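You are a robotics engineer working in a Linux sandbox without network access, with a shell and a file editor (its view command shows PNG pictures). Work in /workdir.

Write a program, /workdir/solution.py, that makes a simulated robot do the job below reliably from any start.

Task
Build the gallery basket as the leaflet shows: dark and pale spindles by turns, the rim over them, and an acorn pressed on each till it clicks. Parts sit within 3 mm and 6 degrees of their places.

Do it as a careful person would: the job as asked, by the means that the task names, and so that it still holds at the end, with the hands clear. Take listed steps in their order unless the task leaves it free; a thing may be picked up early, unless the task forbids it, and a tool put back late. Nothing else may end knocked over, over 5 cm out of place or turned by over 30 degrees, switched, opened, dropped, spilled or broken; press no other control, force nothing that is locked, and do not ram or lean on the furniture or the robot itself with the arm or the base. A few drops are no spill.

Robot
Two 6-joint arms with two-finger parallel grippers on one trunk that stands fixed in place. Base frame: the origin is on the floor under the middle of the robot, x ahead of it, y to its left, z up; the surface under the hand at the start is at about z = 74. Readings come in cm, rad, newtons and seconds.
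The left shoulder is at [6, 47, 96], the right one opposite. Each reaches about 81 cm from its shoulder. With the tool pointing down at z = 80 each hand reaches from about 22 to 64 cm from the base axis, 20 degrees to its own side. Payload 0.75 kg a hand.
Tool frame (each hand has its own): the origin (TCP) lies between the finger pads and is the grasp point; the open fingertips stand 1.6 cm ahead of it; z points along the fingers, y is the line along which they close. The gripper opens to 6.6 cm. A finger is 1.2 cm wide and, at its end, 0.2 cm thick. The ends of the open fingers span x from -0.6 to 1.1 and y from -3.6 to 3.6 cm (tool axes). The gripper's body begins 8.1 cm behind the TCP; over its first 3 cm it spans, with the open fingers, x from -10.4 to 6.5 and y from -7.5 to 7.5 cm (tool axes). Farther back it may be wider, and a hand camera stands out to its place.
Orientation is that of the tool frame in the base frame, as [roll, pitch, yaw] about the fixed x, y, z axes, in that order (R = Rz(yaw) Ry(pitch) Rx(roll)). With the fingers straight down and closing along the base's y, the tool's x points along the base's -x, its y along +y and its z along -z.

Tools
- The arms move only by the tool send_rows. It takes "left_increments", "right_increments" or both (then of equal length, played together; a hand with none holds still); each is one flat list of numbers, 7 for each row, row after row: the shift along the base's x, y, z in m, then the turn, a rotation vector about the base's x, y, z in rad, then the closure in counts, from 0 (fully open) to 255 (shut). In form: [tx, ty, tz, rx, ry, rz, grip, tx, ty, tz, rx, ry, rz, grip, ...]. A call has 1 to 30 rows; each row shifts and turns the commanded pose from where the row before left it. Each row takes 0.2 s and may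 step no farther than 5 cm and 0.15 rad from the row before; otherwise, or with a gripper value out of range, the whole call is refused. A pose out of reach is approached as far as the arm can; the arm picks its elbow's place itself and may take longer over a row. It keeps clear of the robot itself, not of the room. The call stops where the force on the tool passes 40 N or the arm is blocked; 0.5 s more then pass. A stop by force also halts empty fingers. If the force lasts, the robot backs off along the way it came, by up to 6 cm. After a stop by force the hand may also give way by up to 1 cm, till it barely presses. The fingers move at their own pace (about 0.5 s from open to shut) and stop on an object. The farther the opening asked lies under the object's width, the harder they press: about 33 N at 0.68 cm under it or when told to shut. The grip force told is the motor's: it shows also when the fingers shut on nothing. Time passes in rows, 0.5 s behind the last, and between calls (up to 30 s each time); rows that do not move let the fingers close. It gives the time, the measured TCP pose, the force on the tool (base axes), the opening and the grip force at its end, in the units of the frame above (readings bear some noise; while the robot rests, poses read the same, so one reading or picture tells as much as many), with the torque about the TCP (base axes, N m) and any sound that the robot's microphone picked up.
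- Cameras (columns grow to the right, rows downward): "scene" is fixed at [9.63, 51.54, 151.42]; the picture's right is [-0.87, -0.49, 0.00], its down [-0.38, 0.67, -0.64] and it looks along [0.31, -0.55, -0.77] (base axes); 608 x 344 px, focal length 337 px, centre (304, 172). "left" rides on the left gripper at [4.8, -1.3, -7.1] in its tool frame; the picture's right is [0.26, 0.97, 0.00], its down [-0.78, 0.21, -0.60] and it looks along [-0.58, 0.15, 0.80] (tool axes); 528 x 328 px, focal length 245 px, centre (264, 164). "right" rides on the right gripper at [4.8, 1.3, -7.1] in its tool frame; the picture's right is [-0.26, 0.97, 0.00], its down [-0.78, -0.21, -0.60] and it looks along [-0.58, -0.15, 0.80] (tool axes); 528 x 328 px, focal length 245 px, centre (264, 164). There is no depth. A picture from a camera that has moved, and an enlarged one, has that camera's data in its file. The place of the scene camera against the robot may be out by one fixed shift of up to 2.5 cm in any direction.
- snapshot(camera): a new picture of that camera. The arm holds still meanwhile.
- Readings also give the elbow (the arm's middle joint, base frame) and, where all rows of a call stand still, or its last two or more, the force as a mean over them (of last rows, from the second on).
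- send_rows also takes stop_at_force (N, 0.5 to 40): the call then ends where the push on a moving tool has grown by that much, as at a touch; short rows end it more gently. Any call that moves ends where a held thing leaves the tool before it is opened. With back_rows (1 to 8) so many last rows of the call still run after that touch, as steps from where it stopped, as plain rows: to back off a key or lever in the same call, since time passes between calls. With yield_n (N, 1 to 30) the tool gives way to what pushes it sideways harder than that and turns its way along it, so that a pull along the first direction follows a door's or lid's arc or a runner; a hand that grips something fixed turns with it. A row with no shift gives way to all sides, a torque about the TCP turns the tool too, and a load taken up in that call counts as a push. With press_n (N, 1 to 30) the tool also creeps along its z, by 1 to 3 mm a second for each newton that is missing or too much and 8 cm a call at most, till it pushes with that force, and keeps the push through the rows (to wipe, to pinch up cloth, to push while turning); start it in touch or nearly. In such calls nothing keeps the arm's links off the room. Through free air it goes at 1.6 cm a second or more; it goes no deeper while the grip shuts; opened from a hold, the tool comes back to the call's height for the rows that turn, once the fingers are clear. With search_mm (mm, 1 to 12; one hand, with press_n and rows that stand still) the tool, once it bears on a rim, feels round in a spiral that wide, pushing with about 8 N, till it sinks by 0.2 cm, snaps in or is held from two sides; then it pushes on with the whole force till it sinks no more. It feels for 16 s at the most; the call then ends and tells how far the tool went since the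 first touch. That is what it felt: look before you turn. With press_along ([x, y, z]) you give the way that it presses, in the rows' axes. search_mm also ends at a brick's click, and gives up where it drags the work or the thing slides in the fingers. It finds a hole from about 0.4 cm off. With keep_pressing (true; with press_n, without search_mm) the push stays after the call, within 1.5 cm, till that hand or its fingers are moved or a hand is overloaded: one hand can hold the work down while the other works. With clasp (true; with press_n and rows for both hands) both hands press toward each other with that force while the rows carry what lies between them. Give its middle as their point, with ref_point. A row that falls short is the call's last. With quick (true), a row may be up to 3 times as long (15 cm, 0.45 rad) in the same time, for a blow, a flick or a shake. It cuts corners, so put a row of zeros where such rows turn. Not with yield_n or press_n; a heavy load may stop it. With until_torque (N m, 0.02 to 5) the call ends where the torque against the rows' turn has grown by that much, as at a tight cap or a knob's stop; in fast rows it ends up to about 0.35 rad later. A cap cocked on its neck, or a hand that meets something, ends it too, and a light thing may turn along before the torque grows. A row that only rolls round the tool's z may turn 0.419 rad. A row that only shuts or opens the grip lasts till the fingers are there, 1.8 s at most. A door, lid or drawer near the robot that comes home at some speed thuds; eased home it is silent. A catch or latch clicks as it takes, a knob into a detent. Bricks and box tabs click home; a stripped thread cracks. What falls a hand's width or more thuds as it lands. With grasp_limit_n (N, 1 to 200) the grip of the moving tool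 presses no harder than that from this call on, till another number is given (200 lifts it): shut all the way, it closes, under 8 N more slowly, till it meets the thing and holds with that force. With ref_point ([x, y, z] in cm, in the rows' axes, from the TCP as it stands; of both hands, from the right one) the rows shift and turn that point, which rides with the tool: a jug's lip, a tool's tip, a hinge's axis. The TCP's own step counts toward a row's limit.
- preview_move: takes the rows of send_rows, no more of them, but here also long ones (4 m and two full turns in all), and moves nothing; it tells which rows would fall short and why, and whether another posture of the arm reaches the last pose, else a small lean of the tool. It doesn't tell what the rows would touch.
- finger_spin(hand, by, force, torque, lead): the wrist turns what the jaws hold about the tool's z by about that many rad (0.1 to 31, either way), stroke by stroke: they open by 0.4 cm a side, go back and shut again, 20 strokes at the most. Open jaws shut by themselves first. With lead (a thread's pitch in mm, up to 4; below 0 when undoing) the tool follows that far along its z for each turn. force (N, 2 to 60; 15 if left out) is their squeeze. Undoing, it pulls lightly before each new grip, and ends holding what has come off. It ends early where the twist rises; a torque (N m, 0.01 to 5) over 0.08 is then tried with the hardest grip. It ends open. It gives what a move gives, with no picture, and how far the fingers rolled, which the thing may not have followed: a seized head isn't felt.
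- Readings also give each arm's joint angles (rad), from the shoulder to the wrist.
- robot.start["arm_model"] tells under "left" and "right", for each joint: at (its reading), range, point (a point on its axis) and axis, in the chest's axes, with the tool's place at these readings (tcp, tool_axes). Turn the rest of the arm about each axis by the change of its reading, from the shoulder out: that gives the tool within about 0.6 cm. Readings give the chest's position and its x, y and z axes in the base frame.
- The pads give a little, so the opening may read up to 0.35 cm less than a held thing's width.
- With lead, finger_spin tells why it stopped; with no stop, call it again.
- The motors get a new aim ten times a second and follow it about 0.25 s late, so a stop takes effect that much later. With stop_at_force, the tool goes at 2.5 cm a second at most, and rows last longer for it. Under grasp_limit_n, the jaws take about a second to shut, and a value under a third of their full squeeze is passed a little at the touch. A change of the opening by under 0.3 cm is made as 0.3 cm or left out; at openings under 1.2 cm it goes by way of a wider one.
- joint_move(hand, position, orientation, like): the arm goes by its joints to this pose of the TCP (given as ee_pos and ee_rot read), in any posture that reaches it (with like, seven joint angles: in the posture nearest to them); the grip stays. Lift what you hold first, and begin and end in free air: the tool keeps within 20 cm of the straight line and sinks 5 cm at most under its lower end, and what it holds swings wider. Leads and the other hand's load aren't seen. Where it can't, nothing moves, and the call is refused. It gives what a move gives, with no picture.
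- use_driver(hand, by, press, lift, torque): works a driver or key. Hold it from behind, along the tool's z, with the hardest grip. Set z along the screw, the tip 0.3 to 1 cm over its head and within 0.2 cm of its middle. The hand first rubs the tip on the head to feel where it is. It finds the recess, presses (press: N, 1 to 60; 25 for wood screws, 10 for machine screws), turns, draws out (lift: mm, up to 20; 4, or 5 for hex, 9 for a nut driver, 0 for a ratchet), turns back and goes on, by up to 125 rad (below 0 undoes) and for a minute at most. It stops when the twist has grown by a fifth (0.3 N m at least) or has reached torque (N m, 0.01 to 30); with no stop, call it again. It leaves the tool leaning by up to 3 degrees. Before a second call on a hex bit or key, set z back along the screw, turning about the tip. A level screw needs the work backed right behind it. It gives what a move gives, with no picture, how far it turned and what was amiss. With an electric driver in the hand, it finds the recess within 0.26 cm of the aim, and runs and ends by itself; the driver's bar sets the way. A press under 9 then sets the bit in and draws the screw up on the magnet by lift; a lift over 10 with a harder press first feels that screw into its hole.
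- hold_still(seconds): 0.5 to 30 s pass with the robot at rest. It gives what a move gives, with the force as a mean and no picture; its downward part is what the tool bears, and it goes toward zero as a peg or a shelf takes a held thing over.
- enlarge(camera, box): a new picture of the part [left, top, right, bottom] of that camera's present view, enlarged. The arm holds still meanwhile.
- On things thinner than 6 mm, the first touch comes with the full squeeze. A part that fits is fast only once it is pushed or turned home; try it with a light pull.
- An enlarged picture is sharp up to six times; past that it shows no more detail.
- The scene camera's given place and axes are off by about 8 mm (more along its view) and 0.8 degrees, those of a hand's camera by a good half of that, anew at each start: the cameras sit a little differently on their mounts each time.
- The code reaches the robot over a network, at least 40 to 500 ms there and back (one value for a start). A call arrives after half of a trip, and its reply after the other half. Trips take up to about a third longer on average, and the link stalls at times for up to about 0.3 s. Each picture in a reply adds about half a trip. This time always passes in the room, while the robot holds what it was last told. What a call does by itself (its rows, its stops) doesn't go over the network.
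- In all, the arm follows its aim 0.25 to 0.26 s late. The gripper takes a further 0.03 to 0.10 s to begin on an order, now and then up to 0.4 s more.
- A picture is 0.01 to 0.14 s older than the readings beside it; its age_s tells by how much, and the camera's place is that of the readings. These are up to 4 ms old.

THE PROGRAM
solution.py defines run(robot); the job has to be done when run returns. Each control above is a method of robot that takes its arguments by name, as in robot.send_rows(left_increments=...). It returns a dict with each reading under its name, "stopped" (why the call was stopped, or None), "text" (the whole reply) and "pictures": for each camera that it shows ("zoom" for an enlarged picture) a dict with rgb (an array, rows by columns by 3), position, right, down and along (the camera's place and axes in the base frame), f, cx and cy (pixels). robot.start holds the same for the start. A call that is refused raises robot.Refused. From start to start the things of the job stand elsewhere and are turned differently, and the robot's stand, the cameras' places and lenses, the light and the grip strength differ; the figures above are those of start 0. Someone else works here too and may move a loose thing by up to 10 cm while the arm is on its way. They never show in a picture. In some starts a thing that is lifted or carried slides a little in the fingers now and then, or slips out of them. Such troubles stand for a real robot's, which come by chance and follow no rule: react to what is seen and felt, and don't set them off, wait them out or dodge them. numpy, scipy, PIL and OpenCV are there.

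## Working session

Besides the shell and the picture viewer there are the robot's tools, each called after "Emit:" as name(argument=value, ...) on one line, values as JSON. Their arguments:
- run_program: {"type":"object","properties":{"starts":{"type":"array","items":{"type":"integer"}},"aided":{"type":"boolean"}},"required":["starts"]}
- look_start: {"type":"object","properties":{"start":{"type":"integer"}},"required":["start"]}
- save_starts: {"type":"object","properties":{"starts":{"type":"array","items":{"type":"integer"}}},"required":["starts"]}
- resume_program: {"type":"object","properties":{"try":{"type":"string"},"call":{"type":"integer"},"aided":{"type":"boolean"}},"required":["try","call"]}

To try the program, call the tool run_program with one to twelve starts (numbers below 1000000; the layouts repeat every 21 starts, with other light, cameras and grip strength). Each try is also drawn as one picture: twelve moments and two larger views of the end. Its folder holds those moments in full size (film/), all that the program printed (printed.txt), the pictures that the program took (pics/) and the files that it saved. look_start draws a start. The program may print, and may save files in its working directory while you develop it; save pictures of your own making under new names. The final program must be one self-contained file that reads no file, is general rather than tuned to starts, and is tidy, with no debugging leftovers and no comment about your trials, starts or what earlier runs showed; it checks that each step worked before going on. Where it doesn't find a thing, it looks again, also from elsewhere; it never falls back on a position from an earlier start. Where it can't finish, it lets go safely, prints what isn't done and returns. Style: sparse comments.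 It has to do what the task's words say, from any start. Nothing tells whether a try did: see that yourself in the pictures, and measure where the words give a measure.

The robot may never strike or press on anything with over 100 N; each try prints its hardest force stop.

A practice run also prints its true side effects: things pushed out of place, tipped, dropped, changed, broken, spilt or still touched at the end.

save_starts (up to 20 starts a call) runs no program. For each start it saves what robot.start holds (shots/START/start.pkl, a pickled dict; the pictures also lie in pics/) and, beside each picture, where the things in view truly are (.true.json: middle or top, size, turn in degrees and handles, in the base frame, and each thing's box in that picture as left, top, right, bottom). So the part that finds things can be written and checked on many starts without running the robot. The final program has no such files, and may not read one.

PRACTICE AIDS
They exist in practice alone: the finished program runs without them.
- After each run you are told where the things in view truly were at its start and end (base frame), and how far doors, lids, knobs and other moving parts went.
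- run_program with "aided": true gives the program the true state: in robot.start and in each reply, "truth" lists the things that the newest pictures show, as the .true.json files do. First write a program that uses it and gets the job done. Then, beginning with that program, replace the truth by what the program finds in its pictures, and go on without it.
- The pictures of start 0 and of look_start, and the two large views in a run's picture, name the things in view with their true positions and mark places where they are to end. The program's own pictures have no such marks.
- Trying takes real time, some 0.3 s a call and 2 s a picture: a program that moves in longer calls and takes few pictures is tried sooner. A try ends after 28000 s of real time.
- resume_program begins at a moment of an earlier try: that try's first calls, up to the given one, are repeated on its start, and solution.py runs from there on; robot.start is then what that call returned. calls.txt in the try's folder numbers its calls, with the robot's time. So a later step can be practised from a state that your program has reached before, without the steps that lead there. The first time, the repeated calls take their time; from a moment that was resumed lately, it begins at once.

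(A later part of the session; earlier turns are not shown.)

```bash
cd /workdir; cat src/10_geometry.py; cat exp/dev.py
```

```text
"""Builds the gallery basket with two soft arms and their hand cameras. Lengths are in cm."""
import cv2
import numpy as np
from scipy import ndimage
from scipy.spatial.transform import Rotation

TABLE = 74.0
X, Y, UP = np.eye(3)

DISH_TOP, DISH_R, DISH_FLOOR, RECESS_R, HOLE_CIRCLE = 1.8, 9.2, 0.9, 6.55, 7.75
RIM_TOP, RIM_IN, RIM_OUT = 1.2, 6.55, 8.95
RACK_TOP, TENON, COLLAR, PEG = 2.0, 1.1, 7.4, 2.1
TIP = np.array([0.25, 0.0, 1.6])


class Trouble(Exception):
    """A step did not work out."""


# Poses are 4 x 4 matrices; a twist is a shift followed by a rotation vector.

def rot(v):
    return cv2.Rodrigues(np.array(v, float))[0]


def rotvec(R):
    return Rotation.from_matrix(R).as_rotvec()


def pose(p=(0, 0, 0), R=np.eye(3)):
    T = np.eye(4)
    T[:3, :3], T[:3, 3] = R, p
    return T


def inv(T):
    return pose(-T[:3, 3] @ T[:3, :3], T[:3, :3].T)


def apply(T, P):
    return np.asarray(P, float) @ T[:3, :3].T + T[:3, 3]


def nudge(T, twist):
    return pose(T[:3, 3] + twist[:3], rot(twist[3:]) @ T[:3, :3])


def between(A, B):
    return np.r_[B[:3, 3] - A[:3, 3], rotvec(B[:3, :3] @ A[:3, :3].T)]


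def shifted(T, d):
    return pose(T[:3, 3] + d, T[:3, :3])


def on_table(x, y, yaw=0.0, height=0.0):
    return pose((x, y, TABLE + height), rot(UP * yaw))


def lying(point, yaw, height):
    """The pose of a part on its side that has the point on its axis at this height above its foot."""
    return pose(point - toward(yaw) * height, rot(UP * yaw) @ rot(Y * np.pi / 2))


def unit(v):
    return v / (np.linalg.norm(v, axis=-1, keepdims=True) + 1e-12)


def heading(v):
    return np.arctan2(v[1], v[0])


def toward(angle):
    return np.array([np.cos(angle), np.sin(angle), 0.0])


def wrap(angle, period=2 * np.pi):
    return (angle + period / 2) % period - period / 2


def gap(a, b):
    return np.linalg.norm(np.asarray(a)[..., :2] - np.asarray(b)[..., :2], axis=-1)


def turn_onto(a, b):
    axis = np.cross(a, b)
    return rot(unit(axis) * np.arctan2(np.linalg.norm(axis), a @ b))


def circle(r, z, n):
    a = np.arange(n) * 2 * np.pi / n
    return np.c_[r * np.cos(a), r * np.sin(a), np.full(n, z)]


def hand_axes(azimuth, tilt):
    """Fingers down, leaning by tilt toward azimuth; the camera is on the side behind."""
    return rot(UP * azimuth) @ rot(-Y * tilt) @ np.diag([-1.0, 1.0, -1.0])


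def tip_pose(tip, R):
    return pose(np.asarray(tip, float) - R @ TIP, R)


def read_pose(reply, side):
    return pose(reply[side + "_ee_pos"], Rotation.from_euler("xyz", reply[side + "_ee_rot"]).as_matrix())


def camera_pose(picture):
    axes = np.array([picture["right"], picture["down"], picture["along"]], float).T
    return pose(picture["position"], Rotation.from_matrix(axes).as_matrix())


class Chain:
    """Kinematics in the joints waist, shoulder, elbow, forearm roll, wrist pitch, wrist roll."""

    FLANGE = np.array([[0.0, 0.0, 1.0], [0.0, 1.0, 0.0], [-1.0, 0.0, 0.0]])

    def __init__(self, start, side):
        model, used = start["arm_model"][side], [0, 1, 3, 4, 5, 6]
        points, chest = np.array(model["point"])[used], np.array(start["chest position"], float)
        self.shoulder = chest + points[1]
        self.upper, self.fore, self.hand = (np.linalg.norm(a - b) for a, b in (
            (points[2], points[1]), (points[4], points[2]), (np.array(model["tcp"]), points[4])))
        axes = Rotation.from_matrix(np.array(model["tool_axes"]).T).as_matrix()
        q = self.ik(pose(chest + model["tcp"], axes), np.zeros(6))
        self.limits = np.array(model["range"])[used]
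        self.limits[1:3] += (q - np.array(model["at"])[used])[1:3, None]

    def fk(self, q, full=False):
        waist = rot(UP * q[0])
        fore = waist @ rot(Y * (q[1] + q[2] - np.pi / 2))
        rolled = fore @ rot(X * q[3])
        R = rolled @ rot(Y * q[4]) @ rot(X * q[5]) @ self.FLANGE
        elbow = self.shoulder + self.upper * (waist[:, 0] * np.sin(q[1]) + UP * np.cos(q[1]))
        wrist = elbow + self.fore * fore[:, 0]
        T = pose(wrist + self.hand * R[:, 2], R)
        if not full:
            return T
        axes = np.array([UP, waist[:, 1], waist[:, 1], fore[:, 0], rolled[:, 1], R[:, 2]])
        return T, axes, np.array([self.shoulder, self.shoulder, elbow, wrist, wrist, wrist])

    def jacobian(self, q, point):
        _, axes, points = self.fk(q, True)
        return np.vstack([np.cross(axes, point - points).T, axes.T])

    def ik(self, T, near):
        d = T[:3, 3] - self.hand * T[:3, 2] - self.shoulder
        reach = np.linalg.norm(d)
        bend = np.arccos(np.clip((reach ** 2 - self.upper ** 2 - self.fore ** 2) / (2 * self.upper * self.fore), -1, 1))
        lean = np.arctan2(np.hypot(d[0], d[1]), d[2]) - np.arctan2(
            self.fore * np.sin(bend), self.upper + self.fore * np.cos(bend))
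        W = (rot(UP * heading(d)) @ rot(Y * (lean + bend - np.pi / 2))).T @ T[:3, :3] @ self.FLANGE.T
        rolls = np.array([np.arctan2(W[1, 0], -W[2, 0]), np.arctan2(W[0, 1], W[0, 2])])
        pitch = np.arccos(np.clip(W[0, 0], -1, 1))
        if abs(wrap(rolls[0] - near[3])) > 2.4:
            rolls, pitch = rolls + np.pi, -pitch
        rolls = near[[3, 5]] + wrap(rolls - near[[3, 5]])
        return np.array([heading(d), lean, bend, rolls[0], pitch, rolls[1]])

    def comfort(self, q):
        """How far (rad) a posture is from joint limits, a stretched elbow and a straight wrist."""
        return min((q - self.limits[:, 0]).min(), (self.limits[:, 1] - q).min(), q[2] - 0.25, q[4] - 0.15,
                   1.75 - abs(q[3]))


import pickle as _pickle, os as _os, time as _time, copy as _copy
np.set_printoptions(precision=2, suppress=True, linewidth=220)
_LOG = open('log.txt', 'w', buffering=1)
def log(*a): print('[%d]' % (_BASE[0] + len(_REC)), *a, file=_LOG)
_REC = []
class Recorder:
    def __init__(self, robot):
        self._r = robot; self.start = robot.start; self.Refused = robot.Refused; self.truth = robot.start.get('truth')
    def __getattr__(self, name):
        def call(**kw):
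            if len(_REC) > 1700: raise OverflowError('call cap')
            r = getattr(self._r, name)(**kw)
            slim = {k: v for k, v in r.items() if k != 'pictures'}
            slim['pictures'] = {c: {k: (cv2.imencode('.png', v)[1] if k == 'rgb' else v) for k, v in p.items()} for c, p in r.get('pictures', {}).items()}
            _REC.append((name, kw, slim)); self.truth = r.get('truth', self.truth)
            if r.get('stopped'): log('STOP', r['stopped'])
            for k, v in r.items():
                if not (k.startswith(('left_', 'right_', 'chest', 'left joints', 'right joints')) or k in ('time', 'text', 'pictures', 'stopped', 'taken', 'truth') or 'times;' in k): log('SOUND', k, v)
            return r
        return call
def save_rec(robot): _pickle.dump((robot.start, _REC, _BASE[0]), open('rec.pkl', 'wb'))

class _Pick(_pickle.Pickler):
    def persistent_id(self, o):
        if isinstance(o, type) and o.__name__ in globals() and globals()[o.__name__] is o and o.__module__ == __name__: return o.__name__
        if isinstance(o, Recorder): return '@robot'
class _Unpick(_pickle.Unpickler):
    def persistent_load(self, i): return self.robot if i == '@robot' else globals()[i]
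_BASE = [0]
RUN, CK, STEPS = None, 0, 999
def prepare(robot, job):
    if RUN:
        job = restore(robot, RUN, CK)
        job.robot = robot
        job.__dict__.setdefault('surveys', 1)
        for a in job.arms: a.clicked = False
        for p in job.parts:
            for k, v in Part(p.kind, p.T).__dict__.items(): p.__dict__.setdefault(k, v)
    _JOB[:] = [robot, job]
    return job
_JOB = []
_run = run
def run(robot):
    import traceback
    if RUN: Job.__init__ = lambda self, robot: None
    try: _run(robot)
    except Exception as e:
        log(traceback.format_exc()); print('CRASH', repr(e))
    finally:
        save_rec(_JOB[0]); _pickle.dump([a.errors for a in _JOB[1].arms], open('errors.pkl', 'wb'))
        print('seated', [len(_JOB[1].seated(k)) for k, _ in ORDER])
def checkpoint(job):
    global STEPS
    STEPS -= 1; tag = 't=%.0f' % max(a.reply['time'] for a in job.arms)
    n = _BASE[0] + len(_REC)
    with open('ck_%d.pkl' % n, 'wb') as f: _Pick(f).dump(job)
    log('checkpoint', n, tag)
    return STEPS <= 0
def restore(robot, run, n):
    u = _Unpick(open(_os.path.join('/workdir/runs', run, 'ck_%d.pkl' % n), 'rb')); u.robot = robot
    _BASE[0] = n
    return u.load()
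```

```bash
cd /workdir; cat src/20_vision.py
```

```text
# Turned parts as (radius, height) outlines, from the foot up.

DISH = np.array([(0, 0), (8.95, 0), (9.2, 0.25), (9.2, 1.55), (8.95, 1.8), (0, 1.8)])
RIM = np.array([(6.75, 0), (8.75, 0), (8.95, 0.2), (8.95, 1.0), (8.75, 1.2), (6.75, 1.2), (6.55, 1.0), (6.55, 0.2),
                (6.75, 0), (8.75, 0)])
ACORN = np.array([(0, 0), (0.8, 0), (0.94, 0.16), (0.94, 0.91), (0.82, 1.0), (0.84, 1.31), (0.7, 1.72), (0.55, 2.0),
                  (0.2, 2.25), (0, 2.39)])
SPINDLE = np.array([(0, 0), (0.27, 0), (0.39, 0.12), (0.39, 1.1), (0.74, 1.1), (0.74, 1.52), (0.52, 1.72), (0.66, 1.92),
                    (0.57, 2.27), (0.8, 2.85), (0.85, 3.12), (0.75, 4.11), (0.6, 5.21), (0.49, 6.0), (0.67, 6.41),
                    (0.58, 6.72), (0.74, 6.91), (0.74, 7.33), (0.39, 7.4), (0.39, 9.38), (0.27, 9.5), (0, 9.5)])
TABLE_TONE = np.array([-0.295, -0.19, 4.8])
HOLES = circle(HOLE_CIRCLE, 0.0, 8)

# Cross-sections of a finger: height along the tool, x from, x to, y from, y to (y beyond the jaw's opening).
FINGER = np.array([(1.6, -0.3, 0.85, 0.0, 0.3), (-4.6, -2.6, 2.4, 0.55, 2.5), (-6.6, -2.8, 2.6, 0.65, 2.7)])

# Kinds of edge: colour mix that falls outward across it (None: any change), colour inside, colour outside.
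EDGES = {"wood": ((1, 0, -1), "wood", None), "hole": ((-1, 0, 0), None, "wood"),
         "acorn": (None, "reddish", None), "pale": (None, "creamy", None), "dark": (None, "dim", None)}


def above(x, level, soft):
    return np.clip(0.5 + (x - level) / (2 * soft), 0, 1)


def tones(rgb):
    """Red against green, green against blue, and lightness."""
    return np.log(rgb + 4.0) @ np.array([[1, 0, 1 / 3], [-1, 1, 1 / 3], [0, -1, 1 / 3]])


def likeness(name, tone):
    a, b, light = np.moveaxis(tone, -1, 0)
    if name == "table":
        return above(-a - b, 0.25, 0.1)
    if name == "finger":
        return above(-light, -4.3, 0.15) * above(-abs(a + b), -0.3, 0.08)
    if name == "paper":
        return above(light, 4.9, 0.1) * above(-abs(a), -0.1, 0.04) * above(-abs(b), -0.13, 0.04)
    if name == "pale":
        return above(b, 0.2, 0.04) * above(b - a, 0.07, 0.04) * above(-a, -0.3, 0.04) * above(light, 4.1, 0.2)
    if name == "creamy":
        return above(b, 0.1, 0.04) * above(b - a, 0.06, 0.04) * above(light, 4.1, 0.2)
    if name == "dim":
        return above(a + b, 0.0, 0.1) * above(-light - 0.6 * (a + b), -4.97, 0.08)
    if name == "reddish":
        return above(a - b, 0.1, 0.08) * above(a, 0.08, 0.08)
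    red = above(a - b, 0.27, 0.08) * above(a, 0.33, 0.08)
    if name == "wood":
        return above(a, 0.21, 0.05) * above(b, 0.15, 0.05) * (1 - red)
    if name == "dark":
        return above(a, 0.17, 0.05) * above(b, 0.1, 0.05) * above(-light, -4.5, 0.15) * (1 - red)
    return red


class View:
    """A picture with its camera's pose and colour cast."""

    def __init__(self, picture, T, tool=None, opening=0.0, cast=0.0):
        self.rgb = np.ascontiguousarray(picture["rgb"], np.uint8)
        self.f, self.centre = picture["f"], np.array([picture["cx"], picture["cy"]]) - 0.5
        self.size = np.array(self.rgb.shape[1::-1])
        self.T, self.tool, self.opening, self.cast = T, tool, opening, cast

    @property
    def eye(self):
        return self.T[:3, 3]

    def project(self, P):
        C = (P - self.eye) @ self.T[:3, :3]
        return self.centre + self.f * C[..., :2] / np.maximum(C[..., 2:], 1e-3)

    def on_level(self, uv, z):
        uv = np.asarray(uv, float)
        d = np.concatenate([(uv - self.centre) / self.f, np.ones(uv.shape[:-1] + (1,))], -1) @ self.T[:3, :3].T
        return self.eye + d * (z - self.eye[2]) / np.minimum(d[..., 2:], -1e-3)

    def scale(self, p):
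        return self.f / max((p - self.eye) @ self.T[:3, 2], 1.0)

    def sample(self, uv):
        flat = np.clip(uv.reshape(-1, 2), -5, 5000).astype(np.float32)
        grid = np.resize(flat, (len(flat) // 1024 + 1, 1024, 2))
        out = cv2.remap(self.rgb, grid, None, cv2.INTER_LINEAR, borderMode=cv2.BORDER_REPLICATE)
        return out.reshape(-1, 3)[:len(flat)].reshape(uv.shape[:-1] + (3,)).astype(np.float32)

    def shows(self, name, rgb):
        return likeness(name, tones(rgb) - self.cast)

    def colour(self, name, P):
        return self.shows(name, self.sample(self.project(P)))

    def sees(self, P, border=2.0, margin=0.06):
        """Which points are in the picture and not behind the camera's own fingers."""
        uv = self.project(P)
        seen = ((uv > border) & (uv < self.size - 1 - border)).all(-1)
        if self.tool is None or not seen.any():
            return seen
        back = inv(self.tool)
        eye, ends = apply(back, self.eye), apply(back, P[seen])
        clear = np.ones(len(ends), bool)
        for side in (1, -1):
            start, ray = eye * (1, side, 1) - Y * self.opening / 2, (ends - eye) * (1, side, 1)
            for normals, offsets in FINGER_SOLIDS:
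                slope = ray @ normals.T
                cross = (offsets + margin - normals @ start) / np.where(abs(slope) < 1e-9, 1e-9, slope)
                enter = np.where(slope < 0, cross, 0).max(1)
                clear &= enter >= np.where(slope >= 0, cross, 0.985).min(1)
        seen[seen] = clear
        return seen


def finger_solids():
    solids = []
    for a, b in zip(FINGER, FINGER[1:]):
        normals, offsets = [UP, -UP], [a[0], -b[0]]
        for column, axis, sign in ((1, X, -1), (2, X, 1), (3, Y, -1), (4, Y, 1)):
            n = unit(sign * (axis - UP * (b[column] - a[column]) / (b[0] - a[0])))
            normals.append(n)
            offsets.append(n @ (axis * a[column] + UP * a[0]))
        solids.append((np.array(normals), np.array(offsets)))
    return solids


FINGER_SOLIDS = finger_solids()


def outline(profile, eye, step):
    """Points and outward normals on the contour of a turned part, in its own frame."""
    rho, phi = np.hypot(eye[0], eye[1]) + 1e-6, heading(eye)
    d = np.diff(profile, axis=0)
    length = np.hypot(*d.T)
    n = np.c_[d[:, 1], -d[:, 0]] / length[:, None]
    level = profile[:-1, 0] * n[:, 0] - n[:, 1] * (eye[2] - profile[:-1, 1])
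    rows = []
    for i, (r, z) in enumerate(profile[:-1]):
        if abs(level[i]) < abs(n[i, 0]) * rho:
            count = max(1, round(length[i] / step))
            along = profile[i] + d[i] * ((np.arange(count) + 0.5) / count)[:, None]
            rows.append(np.c_[along, np.tile(np.r_[np.arccos(level[i] / (n[i, 0] * rho)), n[i]], (count, 1))])
        if i and n[i - 1, 0] * n[i, 1] > n[i - 1, 1] * n[i, 0]:
            count = max(2, round(np.pi * r / step))
            a = (np.arange(count) + 0.5) * np.pi / count
            a = a[(n[i, 0] * rho * np.cos(a) > level[i]) != (n[i - 1, 0] * rho * np.cos(a) > level[i - 1])]
            e = unit(np.c_[np.full(len(a), eye[2] - z), r - rho * np.cos(a)])
            rows.append(np.c_[np.tile((r, z), (len(a), 1)), a, e * np.sign(e @ (n[i] + n[i - 1]))[:, None]])
    r, z, a, nr, nz = np.tile(np.vstack(rows), (2, 1)).T
    a = phi + a * np.repeat([1, -1], len(a) // 2)
    P, N = np.c_[r * np.cos(a), r * np.sin(a), z], np.c_[nr * np.cos(a), nr * np.sin(a), nz]
    if profile[0, 0] > 0:
        return P, N
    heights = np.arange(0.02, profile[-1, 1], 0.06)
    rise = np.where(abs(z - eye[2]) < 1e-6, 1e-6, z - eye[2])
    passing = eye[:2] + (P - eye)[:, None, :2] * ((heights - eye[2]) / rise[:, None])[..., None]
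    free = (np.linalg.norm(passing, axis=2) > np.interp(heights, profile[:, 1], profile[:, 0]) - 0.015).all(1)
    return P[free], N[free]


def bores(eye, top, radius, chamfer, which):
    """The visible edge of the dark part of chamfered holes."""
    out = circle(1.0, 0.0, 14)
    centres = np.repeat(HOLES[list(which)], len(out), 0) + UP * top
    out = np.tile(out, (len(which), 1))
    P = centres + out * radius - UP * chamfer
    ray = eye - P
    covered = np.linalg.norm(out * radius + ray * (1, 1, 0) * chamfer / np.maximum(ray[:, 2:], 0.1), axis=1) > radius + chamfer
    N = unit(np.cross(ray, np.cross(UP, out)))
    return P[~covered], (N * np.sign((N * out).sum(1))[:, None])[~covered]


def past_rim(eye, P):
    """Which points the rim does not hide, all in its own frame."""
    radii = [gap(eye + (P - eye) * (z - eye[2]) / (P[:, 2:] - eye[2]), (0, 0)) for z in (0, RIM_TOP)]
    return (np.max(radii, 0) < RIM_IN - 0.15) | (np.min(radii, 0) > RIM_OUT + 0.15)


def round_model(kind, holes=range(8)):
    profile, bore = (DISH, (DISH_TOP, 0.39, 0.11)) if kind == "dish" else (RIM, (RIM_TOP, 0.42, 0.15))
    return lambda eye, step: [outline(profile, eye, step) + ("wood",)] + (
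        [bores(eye, *bore, holes) + ("hole",)] if len(holes) else [])


def seek_edges(view, uv, normal, kind, reach):
    """Offset (px) of the likeliest edge along each normal, and whether there is one."""
    mix, inside, outside = EDGES[kind]
    s = np.arange(-np.ceil(reach) - 3, np.ceil(reach) + 3.1, 0.5)
    line = uv[:, None] + normal[:, None] * s[:, None]
    side = normal[:, None, ::-1] * (0.8, -0.8)
    rgb = sum(view.sample(line + k * side) for k in (-1, 0, 1)) / 3
    fall = rgb[:, 3:-7] - rgb[:, 7:-3]
    fall = np.linalg.norm(fall, axis=2) if mix is None else fall @ np.array(mix, np.float32)
    score = fall * np.exp(-0.5 * (s[5:-5] / (1.2 * reach)) ** 2)
    if inside:
        share = view.shows(inside, rgb)
        score = score * np.maximum(share[:, :-10], share[:, 2:-8])
    score = score * (view.shows(outside, rgb[:, 10:]) if outside else 1 - 0.85 * share[:, 10:])
    peak = np.zeros(fall.shape, bool)
    peak[:, 1:-1] = (fall[:, 1:-1] >= fall[:, :-2]) & (fall[:, 1:-1] > fall[:, 2:])
    rows, best = np.arange(len(uv)), np.clip((score * peak).argmax(1), 1, fall.shape[1] - 2)
    a, b, c = (fall[rows, best + k] for k in (-1, 0, 1))
    offset = s[best + 5] + 0.25 * np.clip((a - c) / np.minimum(a - 2 * b + c, -1e-6), -1, 1)
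    return offset, (score * peak)[rows, best] > 7


class Fit:
    """A pose fitted to edges in some views. Spread is the doubt about the first guess, in the given axes."""

    def __init__(self, views, model, T, spread, reach, axes=np.eye(3)):
        self.T, guess = T, T
        # The seventh unknown is how far blur swells all outlines, in pixels.
        prior = np.eye(7)
        prior[:6, :6] = np.kron(np.eye(2), axes.T) / np.array(spread, float)[:, None]
        finest = max(view.scale(T[:3, 3]) for view in views)
        reaches = [2.5, 2.5]
        while reaches[0] < reach * finest:
            reaches.insert(0, min(reaches[0] * 1.7, reach * finest))
        self.share, self.count, self.doubt = 0.0, 0, np.eye(6)
        for pixels in reaches:
            J, miss, tried = self.measure(views, model, pixels, finest)
            if len(miss) < 6:
                return
            step, pull = np.zeros(7), prior @ np.r_[between(self.T, guess), 0]
            for soft in (1.0, 0.5, 0.3, 0.2, 0.2, 0.2):
                weight = 1 / (1 + ((miss - J @ step) / (soft * pixels)) ** 2) ** 2 / (0.4 * pixels) ** 2
                information = J.T @ (J * weight[:, None]) + prior.T @ prior
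                step = np.linalg.solve(information, J.T @ (weight * miss) + prior.T @ pull)
            self.T = nudge(self.T, step[:6])
        self.doubt = np.linalg.inv(information)[:6, :6]
        self.count = int((abs(miss - J @ step) < 1.0).sum())
        self.share = self.count / tried
        self.swell = step[6]  #dev

    def doubt_at(self, point):
        """The level doubt (cm) about a point that rides along."""
        carry = np.c_[np.eye(3), np.cross(np.eye(3), point - self.T[:3, 3]).T][:2]
        return np.sqrt(np.trace(carry @ self.doubt @ carry.T))

    def measure(self, views, model, pixels, finest):
        rows, misses, tried = [np.zeros((0, 6))], [np.zeros(0)], 1
        for view in views:
            scale = view.scale(self.T[:3, 3])
            for P, N, kind in model(apply(inv(self.T), view.eye), 3.0 / scale):
                P, N = apply(self.T, P), N @ self.T[:3, :3].T
                seen = view.sees(P, border=4.0)
                if not seen.any():
                    continue
                P, N = P[seen], N[seen]
                flat = (N @ view.T[:3, :3])[:, :2]
                reach = max(2.5, pixels * scale / finest)
                if kind == "hole":
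                    reach = min(reach, 0.35 * scale + 1)
                offset, found = seek_edges(view, view.project(P), unit(flat), kind, reach)
                gain = view.f / ((P - view.eye) @ view.T[:3, 2]) / np.linalg.norm(flat, axis=1)
                rows.append((np.c_[N, np.cross(P - self.T[:3, 3], N)] * gain[:, None])[found])
                misses.append(offset[found])
                tried += len(P)
        misses = np.concatenate(misses)
        return np.c_[np.vstack(rows), np.ones(len(misses))], misses, tried


def table_grid(step, height=0.0):
    x, y = np.meshgrid(np.arange(14, 86, step), np.arange(-66, 66, step), indexing="ij")
    return np.stack([x, y, np.full(x.shape, TABLE + height)], -1)


def spot_round(view, kind):
    """Rough place of the dish or the rim lying on the table, and how well it matches."""
    grid = table_grid(0.5, 1.2)
    seen = view.sees(grid) & (gap(grid, view.eye) < 2.5 * (view.eye[2] - TABLE))
    wood, table = (view.colour(name, grid) * seen for name in ("wood", "table"))
    r = np.hypot(*np.mgrid[-13:13.1:0.5, -13:13.1:0.5])
    zones = ((r > 6.8) & (r < 8.8), (r < 5.8), (r > 10.2) & (r < 12.2))
    wanted = (wood - table, wood - table if kind == "dish" else table - wood, table - wood)
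    score = np.min([cv2.filter2D(image.astype(np.float32), -1, (zone / zone.sum()).astype(np.float32))
                    for image, zone in zip(wanted, zones)], 0)
    best = np.unravel_index(ndimage.uniform_filter(score, 3).argmax(), score.shape)
    return on_table(*grid[best][:2]), score[best]


def fit_round(view, kind, T, shift, lean):
    """Fits the dish or the rim from a rough guess, finding its turn from its holes."""
    spread = [shift] * 3 + [lean, lean, 1e-3]
    T = Fit([view], round_model(kind, ()), T, spread, min(shift * 1.5, 2.0)).T
    turns = np.radians(np.arange(-22.5, 22.5, 0.75))
    top = (DISH_TOP if kind == "dish" else RIM_TOP) - 0.15
    P = np.array([apply(T, HOLES @ rot(UP * turn).T + UP * top) for turn in turns])
    red, seen = view.sample(view.project(P))[..., 0], view.sees(P)
    shade = ((red - np.median(red, 0)) * seen).sum(1)
    return Fit([view], round_model(kind), T @ pose(R=rot(UP * turns[shade.argmin()])), spread[:5] + [0.05], 0.3)


def columns(views, kind, grid, heights):
    """How well an upright spindle would stand out from its background at each place of the grid."""
    total, count = np.zeros(grid.shape[:-1]), np.zeros(grid.shape[:-1])
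    for view in views:
        side = 1.4 * unit(np.cross(grid - view.eye, UP))
        for height in heights:
            P = grid + UP * height
            seen = view.sees(P, margin=0.2)
            total += seen * view.colour(kind, P) * (1 - (view.colour(kind, P + side) + view.colour(kind, P - side)) / 2)
            count += seen
    return total / (count + 1)


def peaks(score, grid, apart, least):
    found = []
    for i in np.argsort(-score, None)[:(score > least).sum()]:
        p = grid.reshape(-1, 3)[i]
        if all(gap(p, other) > apart for other, _ in found):
            found.append((p, score.flat[i]))
    return found


def consensus(views, name, grid):
    """The share of views in which each point shows this colour."""
    seen = np.array([view.sees(grid, margin=0.3) for view in views])
    return (seen * [view.colour(name, grid) for view in views]).sum(0) / (seen.sum(0) + 0.5)


def find_rack(views, kind):
    """The feet of four spindles of one colour that stand in a row."""
    grid = table_grid(0.5)[16:-16, 24:-16]
    score = columns(views, kind, grid, (4, 5.5, 7, 8.2, 9.5))
    steps = np.arange(4)[:, None] * 5.0
    rows = np.array([p + steps * toward(a) for p, _ in peaks(score, grid, 3.0, 0.15)[:6] for a in np.arange(0, 6.28, 0.02)])
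    if not len(rows):
        return None
    votes = ndimage.map_coordinates(score, (2 * (rows - grid[0, 0])).T[:2], order=1)
    best = (votes.sum(0) + votes.min(0)).argmax()
    log('rack', kind, votes[:, best], rows[best][[0, 3], :2].ravel())
    return rows[best] if np.sort(votes[:, best])[1] > 0.2 else None


def find_acorns(views):
    grid = table_grid(0.4, 0.9)
    return peaks(ndimage.uniform_filter(consensus(views, "acorn", grid), 3), grid, 2.0, 0.4)


def find_standing(views, kind):
    grid = table_grid(0.5)
    return [pose(p + UP * (RACK_TOP - TENON)) for p, _ in peaks(columns(views, kind, grid, (4, 5.5, 7, 8.2, 9.5)), grid, 3.0, 0.45)]


def find_fallen(views, kind):
    """Poses of spindles that lie on their side, with either end as the foot."""
    grid = table_grid(0.25, 0.8)
    colour = consensus(views, kind, grid).astype(np.float32)
    x, y = np.mgrid[-7:7.1:0.25, -7:7.1:0.25]
    yaws, scores = np.arange(0, np.pi, np.pi / 24), []
    for yaw in yaws:
        u, v = x * np.cos(yaw) + y * np.sin(yaw), y * np.cos(yaw) - x * np.sin(yaw)
        zones = [(abs(u - mid) < 1.4) & (abs(v) < 0.35) for mid in (-2.8, 0, 2.8)] + [
            (abs(u) < 4) & (abs(v - side) < 0.3) for side in (-1.7, 1.7)] + [(abs(abs(u) - 6.2) < 0.6) & (abs(v) < 0.35)]
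        means = [cv2.filter2D(colour, -1, (zone / zone.sum()).astype(np.float32)) for zone in zones]
        scores.append((np.min(means[:3], 0) + np.mean(means[:3], 0)) / 2 - np.max(means[3:], 0))
    best = yaws[np.argmax(scores, 0)]
    return [lying(p, best.flat[gap(grid, p).argmin()], SPINDLE[-1, 1] / 2) for p, _ in peaks(np.max(scores, 0), grid, 5.0, 0.3)]
```

```bash
cd /workdir; for s in 42 45; do echo "=== $s"; grep -v -e settle -e '   lower' runs/029_start$s/log.txt | awk '/plan acorn/{f=1} f' | cut -c1-190 | head -90; done
```

```text
=== 42
[66] plan acorn [28.93 -3.48 74.92] [0.55 0.84 0.01] cost 0.81 ('left', array([-0.42, -0.65, -0.63]), array([38., 24., 74.]))
[70]   refit acorn [ 0.04  0.04 -0.07 -0.    0.   -0.01] share 0.90 n 120
[72]   refit acorn [-0.08 -0.04 -0.02 -0.    0.   -0.  ] share 0.83 n 104
[75]   at grip [-0.02  0.04 -0.03 -0.   -0.01  0.  ]
[76]   gripped 1.68 [ 0.01 -0.05 -0.07 -0.   -0.01  0.  ]
[81]   in hand [-0.02 -0.02  0.02  0.01  0.    0.  ] shares [0.74 0.69 0.78] 74
[85] checkpoint 85 t=167
[90]   examine [0.22 0.97 0.97 0.97 0.12 0.37 0.36 0.24 0.29 0.28 0.3  0.35 0.18]
[90]   refit acorn [ 0.01  0.   -0.03  0.   -0.    0.  ] share 0.98 n 134
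[90] plan acorn [ 30.46 -10.33  74.93] [ 0.8  0.6 -0. ] cost 1.42 ('right', array([-0.51, -0.39, -0.76]), array([ 34., -22.,  74.]))
[93]   refit acorn [ 0.06  0.04 -0.04 -0.    0.01  0.  ] share 0.96 n 134
[96]   refit acorn [ 0.01  0.02 -0.   -0.    0.   -0.  ] share 0.97 n 133
[103]   at grip [-0.11 -0.05 -0.02  0.    0.    0.  ]
[104]   gripped 1.65 [ 0.05  0.19  0.32  0.01 -0.    0.  ]
[109]   in hand [-0.03 -0.02 -0.07 -0.   -0.01  0.01] shares [0.8] 74
[114] checkpoint 114 t=211
[117]   refit dish [-0.01  0.01 -0.04  0.   -0.   -0.  ] share 0.94 n 312
[122]   refit dish [-0.03  0.01  0.07 -0.    0.   -0.  ] share 0.93 n 94
[127] tow right floor 0.9487610952540166 [ 0.13  0.15 -0.98] [ 0.1   0.17 -0.98]
[165] towed [36.76 -1.21 74.  ] [36.5 -1.  74. ]
[165] checkpoint 165 t=314
[165] plan dark [ 58.86 -23.5   74.9 ] [0. 0. 1.] cost 0.10 ('right', array([ 0.09,  0.05, -1.  ]), array([30.98,  3.95, 74.7 ]))
[169]   refit dark [ 0.17 -0.29 -0.01  0.    0.    0.  ] share 0.83 n 164
[172]   refit dark [ 0.01 -0.01 -0.01 -0.   -0.   -0.  ] share 0.88 n 176
[179]   at grip [ 0.04  0.03  0.07 -0.01  0.01 -0.  ]
[180]   gripped 0.64 [-0.02  0.02  0.02 -0.01  0.01 -0.  ]
[181] checkpoint 181 t=339
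[185]   basket [ 0.01 -0.    0.07  0.   -0.    0.  ] share 0.88 n 153 doubt 0.050
[186]   in hand [-0.01 -0.01  0.    0.   -0.01 -0.  ] shares [0.84] 172
[193]   hover [0.13 0.16 0.55]
[196]   entered 0
[197]   seated 0.060271031115988194
[201]   check dark [-0.05  0.04  0.01 -0.    0.01 -0.  ] share 0.74 n 145
[201] checkpoint 201 t=362
[201] plan dark [ 58.91 -28.5   74.9 ] [0. 0. 1.] cost 0.03 ('right', array([ 0.09,  0.03, -1.  ]), array([42.56, -6.37, 74.76]))
[206]   refit dark [-0.05 -0.32  0.01  0.    0.   -0.  ] share 0.92 n 169
[210]   refit dark [-0.08 -0.02 -0.02 -0.   -0.   -0.  ] share 0.90 n 175
[218]   at grip [ 0.03  0.04  0.07  0.    0.01 -0.  ]
[219]   gripped 0.64 [ 0.05 -0.05  0.05  0.    0.01 -0.  ]
[220] checkpoint 220 t=386
[224]   basket [ 0.02  0.03  0.1   0.   -0.   -0.  ] share 0.84 n 146 doubt 0.044
[225]   in hand [-0.03  0.04  0.03 -0.   -0.01  0.  ] shares [0.9] 189
[229]   hover [-0.04 -0.01  0.25]
[235]   missed
[237]   basket [-0.07 -0.09 -0.08  0.    0.   -0.  ] share 0.83 n 134 doubt 0.051
[238]   in hand [ 0.47  0.   -0.1  -0.    0.06  0.  ] shares [0.88] 198
[241]   hover [0.07 0.04 0.49]
[244]   entered 1
[247]   seated 0.18279136015600272
[251]   check dark [-0.21 -0.15  0.02 -0.    0.01  0.  ] share 0.73 n 156
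[251] checkpoint 251 t=421
[251] plan dark [ 58.95 -33.5   74.9 ] [0. 0. 1.] cost 0.02 ('right', array([ 0.09,  0.03, -1.  ]), array([31.55, -7.04, 74.62]))
[254]   refit dark [ 0.01 -0.32 -0.01  0.    0.    0.  ] share 0.82 n 142
[257]   refit dark [-0.01 -0.02  0.   -0.   -0.   -0.  ] share 0.96 n 192
[263]   at grip [-0.01  0.02  0.01 -0.01  0.01  0.  ]
[264]   gripped 0.64 [ 0.02  0.05  0.03 -0.01  0.01  0.  ]
[265] checkpoint 265 t=439
[269]   basket [-0.1   0.06  0.04  0.01  0.   -0.02] share 0.90 n 163 doubt 0.033
[270]   in hand [-0.06 -0.02  0.01  0.   -0.   -0.  ] shares [0.79] 162
[274]   hover [ 0.   -0.05  0.21]
[276]   entered 0
[277]   seated 0.06569912814542533
[281]   check dark [-0.02 -0.23 -0.01 -0.01  0.   -0.  ] share 0.53 n 100
[281] checkpoint 281 t=458
[281] plan dark [ 59.  -38.5  74.9] [0. 0. 1.] cost 0.17 ('right', array([ 0.29,  0.05, -0.96]), array([41.92,  4.45, 74.77]))
[286]   refit dark [-0.21 -0.33 -0.02 -0.    0.    0.  ] share 0.83 n 182
[288]   refit dark [ 0.02 -0.   -0.04  0.   -0.    0.  ] share 0.86 n 184
[294]   at grip [-0.12 -0.01 -0.07 -0.    0.01 -0.  ]
[295]   gripped 0.64 [-0.07  0.02 -0.03 -0.    0.01 -0.  ]
[296] checkpoint 296 t=478
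[300]   basket [ 0.02 -0.04 -0.04 -0.    0.    0.01] share 0.92 n 94 doubt 0.088
[304]   basket [-0.01 -0.07  0.04  0.01 -0.    0.01] share 0.83 n 166 doubt 0.043
[308]   in hand [-0.04  0.    0.03  0.   -0.01 -0.  ] shares [0.9] 184
[315]   hover [-0.02  0.04 -0.57]
[315]   entered 0
[316]   seated 0.021855609062299663
[320]   check dark [ 0.02  0.    0.01 -0.   -0.    0.  ] share 0.83 n 171
[320] checkpoint 320 t=507
[320] plan pale [53.5 18.  74.9] [0. 0. 1.] cost 0.02 ('left', array([ 0.09, -0.05, -1.  ]), array([28.87, -1.6 , 74.73]))
[324]   refit pale [-0.25 -0.2   0.01  0.    0.    0.  ] share 0.68 n 130
[326]   refit pale [-0.02 -0.    0.02  0.    0.    0.  ] share 0.75 n 147
[332]   at grip [-0.06  0.    0.02  0.    0.01  0.  ]
[333]   gripped 0.64 [-0.01 -0.01  0.03  0.01  0.01 -0.  ]
[334] checkpoint 334 t=529
[338]   basket [-0.02 -0.    0.03 -0.   -0.01  0.  ] share 0.91 n 203 doubt 0.026
[339]   in hand [-0.06  0.03  0.07 -0.   -0.    0.  ] shares [0.83] 168
[343]   hover [-0.03  0.    0.28]
[345]   entered 0
[346]   seated -0.09741947353731462
[350]   check pale [-0.17  0.18  0.    0.    0.   -0.  ] share 0.96 n 192
=== 45
[64] plan acorn [46.92 -8.06 74.98] [ 1.   -0.09 -0.01] cost inf None
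[64] plan acorn [46.92 -8.06 74.98] [ 1.   -0.09 -0.01] cost 0.11 ('right', array([ 0.01,  0.17, -0.98]), array([ 44.87, -35.61,  74.94]))
[67]   refit acorn [ 0.01  0.06 -0.04 -0.   -0.01 -0.01] share 0.99 n 130
[70]   refit acorn [ 0.03 -0.01 -0.02 -0.   -0.   -0.  ] share 0.99 n 126
[74]   at grip [-0.06 -0.05  0.06 -0.    0.01  0.  ]
[75]   gripped 2.32 [ 0.04  0.03  0.04  0.   -0.    0.  ]
[80]   in hand [-0.05 -0.1  -0.06 -0.01 -0.    0.01] shares [0.82] 102
[86] checkpoint 86 t=174
[91]   examine [0.32 0.25 0.14 0.23 0.27 0.39 0.08 0.98 0.98 0.98 0.05 0.36 0.35]
[91]   refit acorn [ 0.    0.   -0.02 -0.    0.    0.  ] share 0.98 n 129
[91] plan acorn [37.13 -9.78 74.96] [-0.85 -0.53  0.01] cost 2.87 ('right', array([ 0.68,  0.11, -0.73]), array([ 46., -26.,  74.]))
[95]   refit acorn [-0.19 -0.04 -0.06  0.   -0.    0.01] share 0.99 n 134
[99]   refit acorn [-0.01 -0.07 -0.04  0.   -0.    0.  ] share 0.99 n 134
[106]   at grip [ 0.03  0.07  0.08  0.   -0.01 -0.01]
[107]   gripped 1.68 [ 0.02  0.1   0.11  0.   -0.01 -0.01]
[113]   in hand [-0.02 -0.06  0.15 -0.01 -0.    0.01] shares [0.82] 67
[120] checkpoint 120 t=233
[125]   refit dish [ 0.    0.02 -0.04 -0.   -0.    0.  ] share 0.91 n 330
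[129]   refit dish [-0.01  0.07  0.11  0.    0.   -0.01] share 0.93 n 125
[135] tow left floor 0.9965496818347817 [ 0.13 -0.15 -0.98] [ 0.1  -0.17 -0.98]
[172] towed [38.04 -1.1  74.  ] [37.5 -1.  74. ]
[172] checkpoint 172 t=347
[172] plan dark [ 54.5 -15.   74.9] [0. 0. 1.] cost 0.11 ('right', array([ 0.15,  0.13, -0.98]), array([34.17,  5.61, 74.7 ]))
[175]   refit dark [-0.29  0.07  0.02 -0.01  0.    0.  ] share 0.66 n 132
[178]   refit dark [ 0.04 -0.02  0.03  0.   -0.   -0.  ] share 0.71 n 149
[181]   at grip [-0.07 -0.04 -0.07 -0.01  0.01  0.  ]
[182]   gripped 0.64 [ 0.01  0.03 -0.07 -0.    0.    0.  ]
[183] checkpoint 183 t=365
[187]   basket [ 0.01  0.01  0.01 -0.   -0.    0.  ] share 0.90 n 172 doubt 0.049
[188]   in hand [-0.03 -0.02 -0.16 -0.   -0.01 -0.  ] shares [0.89] 209
[194]   hover [-0.09 -0.01  0.33]
[196]   entered 0
[197]   seated -0.08355413539571543
[201]   check dark [-0.09 -0.03 -0.01 -0.    0.   -0.  ] share 0.67 n 135
[201] checkpoint 201 t=387
[201] plan dark [ 54.54 -20.    74.9 ] [0. 0. 1.] cost 0.03 ('right', array([ 0.09,  0.05, -1.  ]), array([41.93, -7.8 , 74.74]))
[206]   refit dark [-0.02  0.13  0.02 -0.    0.   -0.  ] share 0.64 n 116
[210]   refit dark [-0.   -0.04  0.03  0.   -0.   -0.  ] share 0.71 n 138
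[217]   at grip [ 0.14  0.09  0.3  -0.01  0.01  0.01]
[218]   gripped 0.68 [ 0.23  0.16  0.27 -0.    0.01  0.  ]
[219] checkpoint 219 t=412
[223]   basket [ 0.03 -0.04  0.05  0.01 -0.   -0.  ] share 0.79 n 146 doubt 0.054
[224]   in hand [-0.4  -0.45 -0.02  0.04 -0.03 -0.01] shares [0.3  0.3  0.31 0.27 0.32 0.26 0.3  0.18 0.  ] 74
[224] SETBACK the part in the fingers is not to be seen
[225] checkpoint 225 t=421
[229]   basket [-0.01  0.06  0.16  0.01 -0.    0.  ] share 0.72 n 110 doubt 0.051
[230]   in hand [ 0.03  0.02 -0.15 -0.01  0.01 -0.  ] shares [0.44 0.45 0.78] 190
[233]   hover [-0.01 -0.06  0.29]
[235]   entered 0
[236]   seated -0.08541225528722407
[240]   check dark [ 0.56 -0.34 -0.01 -0.03 -0.07 -0.  ] share 0.23 n 41
[243]   check dark [-0.11  0.02 -0.01 -0.01 -0.   -0.  ] share 0.96 n 201
[243] checkpoint 243 t=449
[243] plan dark [ 54.58 -25.    74.9 ] [0. 0. 1.] cost 0.03 ('right', array([ 0.,  0., -1.]), array([31.35, -4.94, 74.81]))
[247]   refit dark [ 0.11  0.09  0.03 -0.    0.01 -0.  ] share 0.69 n 125
[249]   refit dark [-0.12 -0.09  0.03 -0.    0.    0.  ] share 0.67 n 116
[253]   at grip [-0.06 -0.04 -0.1  -0.   -0.    0.  ]
[254]   gripped 0.68 [-0.04  0.   -0.11 -0.   -0.    0.  ]
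[255] checkpoint 255 t=471
[259]   basket [-0.03 -0.08  0.01  0.   -0.   -0.01] share 0.89 n 217 doubt 0.033
[260]   in hand [-0.13 -0.04 -0.17 -0.   -0.01  0.  ] shares [0.71 0.7  0.71 0.25 0.71 0.19 0.59 0.12 0.34] 156
[265]   hover [0.05 0.07 0.41]
[267]   entered 0
[268]   seated -0.03361504192159259
[272]   check dark [-0.1  -0.06  0.   -0.01  0.01 -0.  ] share 0.35 n 56
[275]   check dark [-0.03  0.04  0.   -0.    0.    0.  ] share 0.49 n 45
[275] checkpoint 275 t=499
[275] plan dark [ 54.61 -30.    74.9 ] [0. 0. 1.] cost 0.19 ('right', array([ 0.28,  0.1 , -0.96]), array([44.79,  2.66, 74.74]))
[278]   refit dark [ 0.24  0.05  0.07 -0.01  0.01  0.  ] share 0.84 n 175
[280]   refit dark [-0.07  0.01  0.04  0.   -0.   -0.  ] share 0.81 n 188
[285]   at grip [-0.03  0.07 -0.03  0.    0.    0.01]
[286]   gripped 0.68 [0.07 0.01 0.03 0.   0.   0.  ]
[287] checkpoint 287 t=518
[291]   basket [ 0.02  0.13 -0.03 -0.    0.    0.01] share 0.82 n 78 doubt 0.102
[295]   basket [-0.02  0.05  0.09  0.   -0.01  0.  ] share 0.90 n 182 doubt 0.036
[299]   in hand [-0.09  0.   -0.19 -0.01 -0.02  0.  ] shares [0.93] 249
[304]   hover [-0.03  0.    0.41]
[307]   entered 0
[307]   seated -0.046870197057685914
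[311]   check dark [ 0.03  0.06 -0.05  0.    0.   -0.  ] share 0.71 n 146
[311] checkpoint 311 t=550
[311] plan pale [61.5 25.  74.9] [0. 0. 1.] cost 0.10 ('left', array([ 0.19, -0.07, -0.98]), array([40.08,  6.37, 74.81]))
[315]   refit pale [ 0.04 -0.27  0.03 -0.    0.   -0.  ] share 0.83 n 178
[317]   refit pale [-0.02 -0.03  0.02  0.   -0.    0.  ] share 0.83 n 171
[321]   at grip [ 0.01  0.01  0.16 -0.    0.   -0.  ]
[322]   gripped 0.68 [ 0.02  0.03  0.11 -0.   -0.   -0.  ]
[323] checkpoint 323 t=573
[327]   basket [ 0.02  0.05  0.04 -0.   -0.01  0.  ] share 0.75 n 267 doubt 0.026
[328]   in hand [-0.06  0.   -0.01  0.   -0.01 -0.  ] shares [0.89] 186
[332]   hover [-0.07 -0.02  0.24]
```

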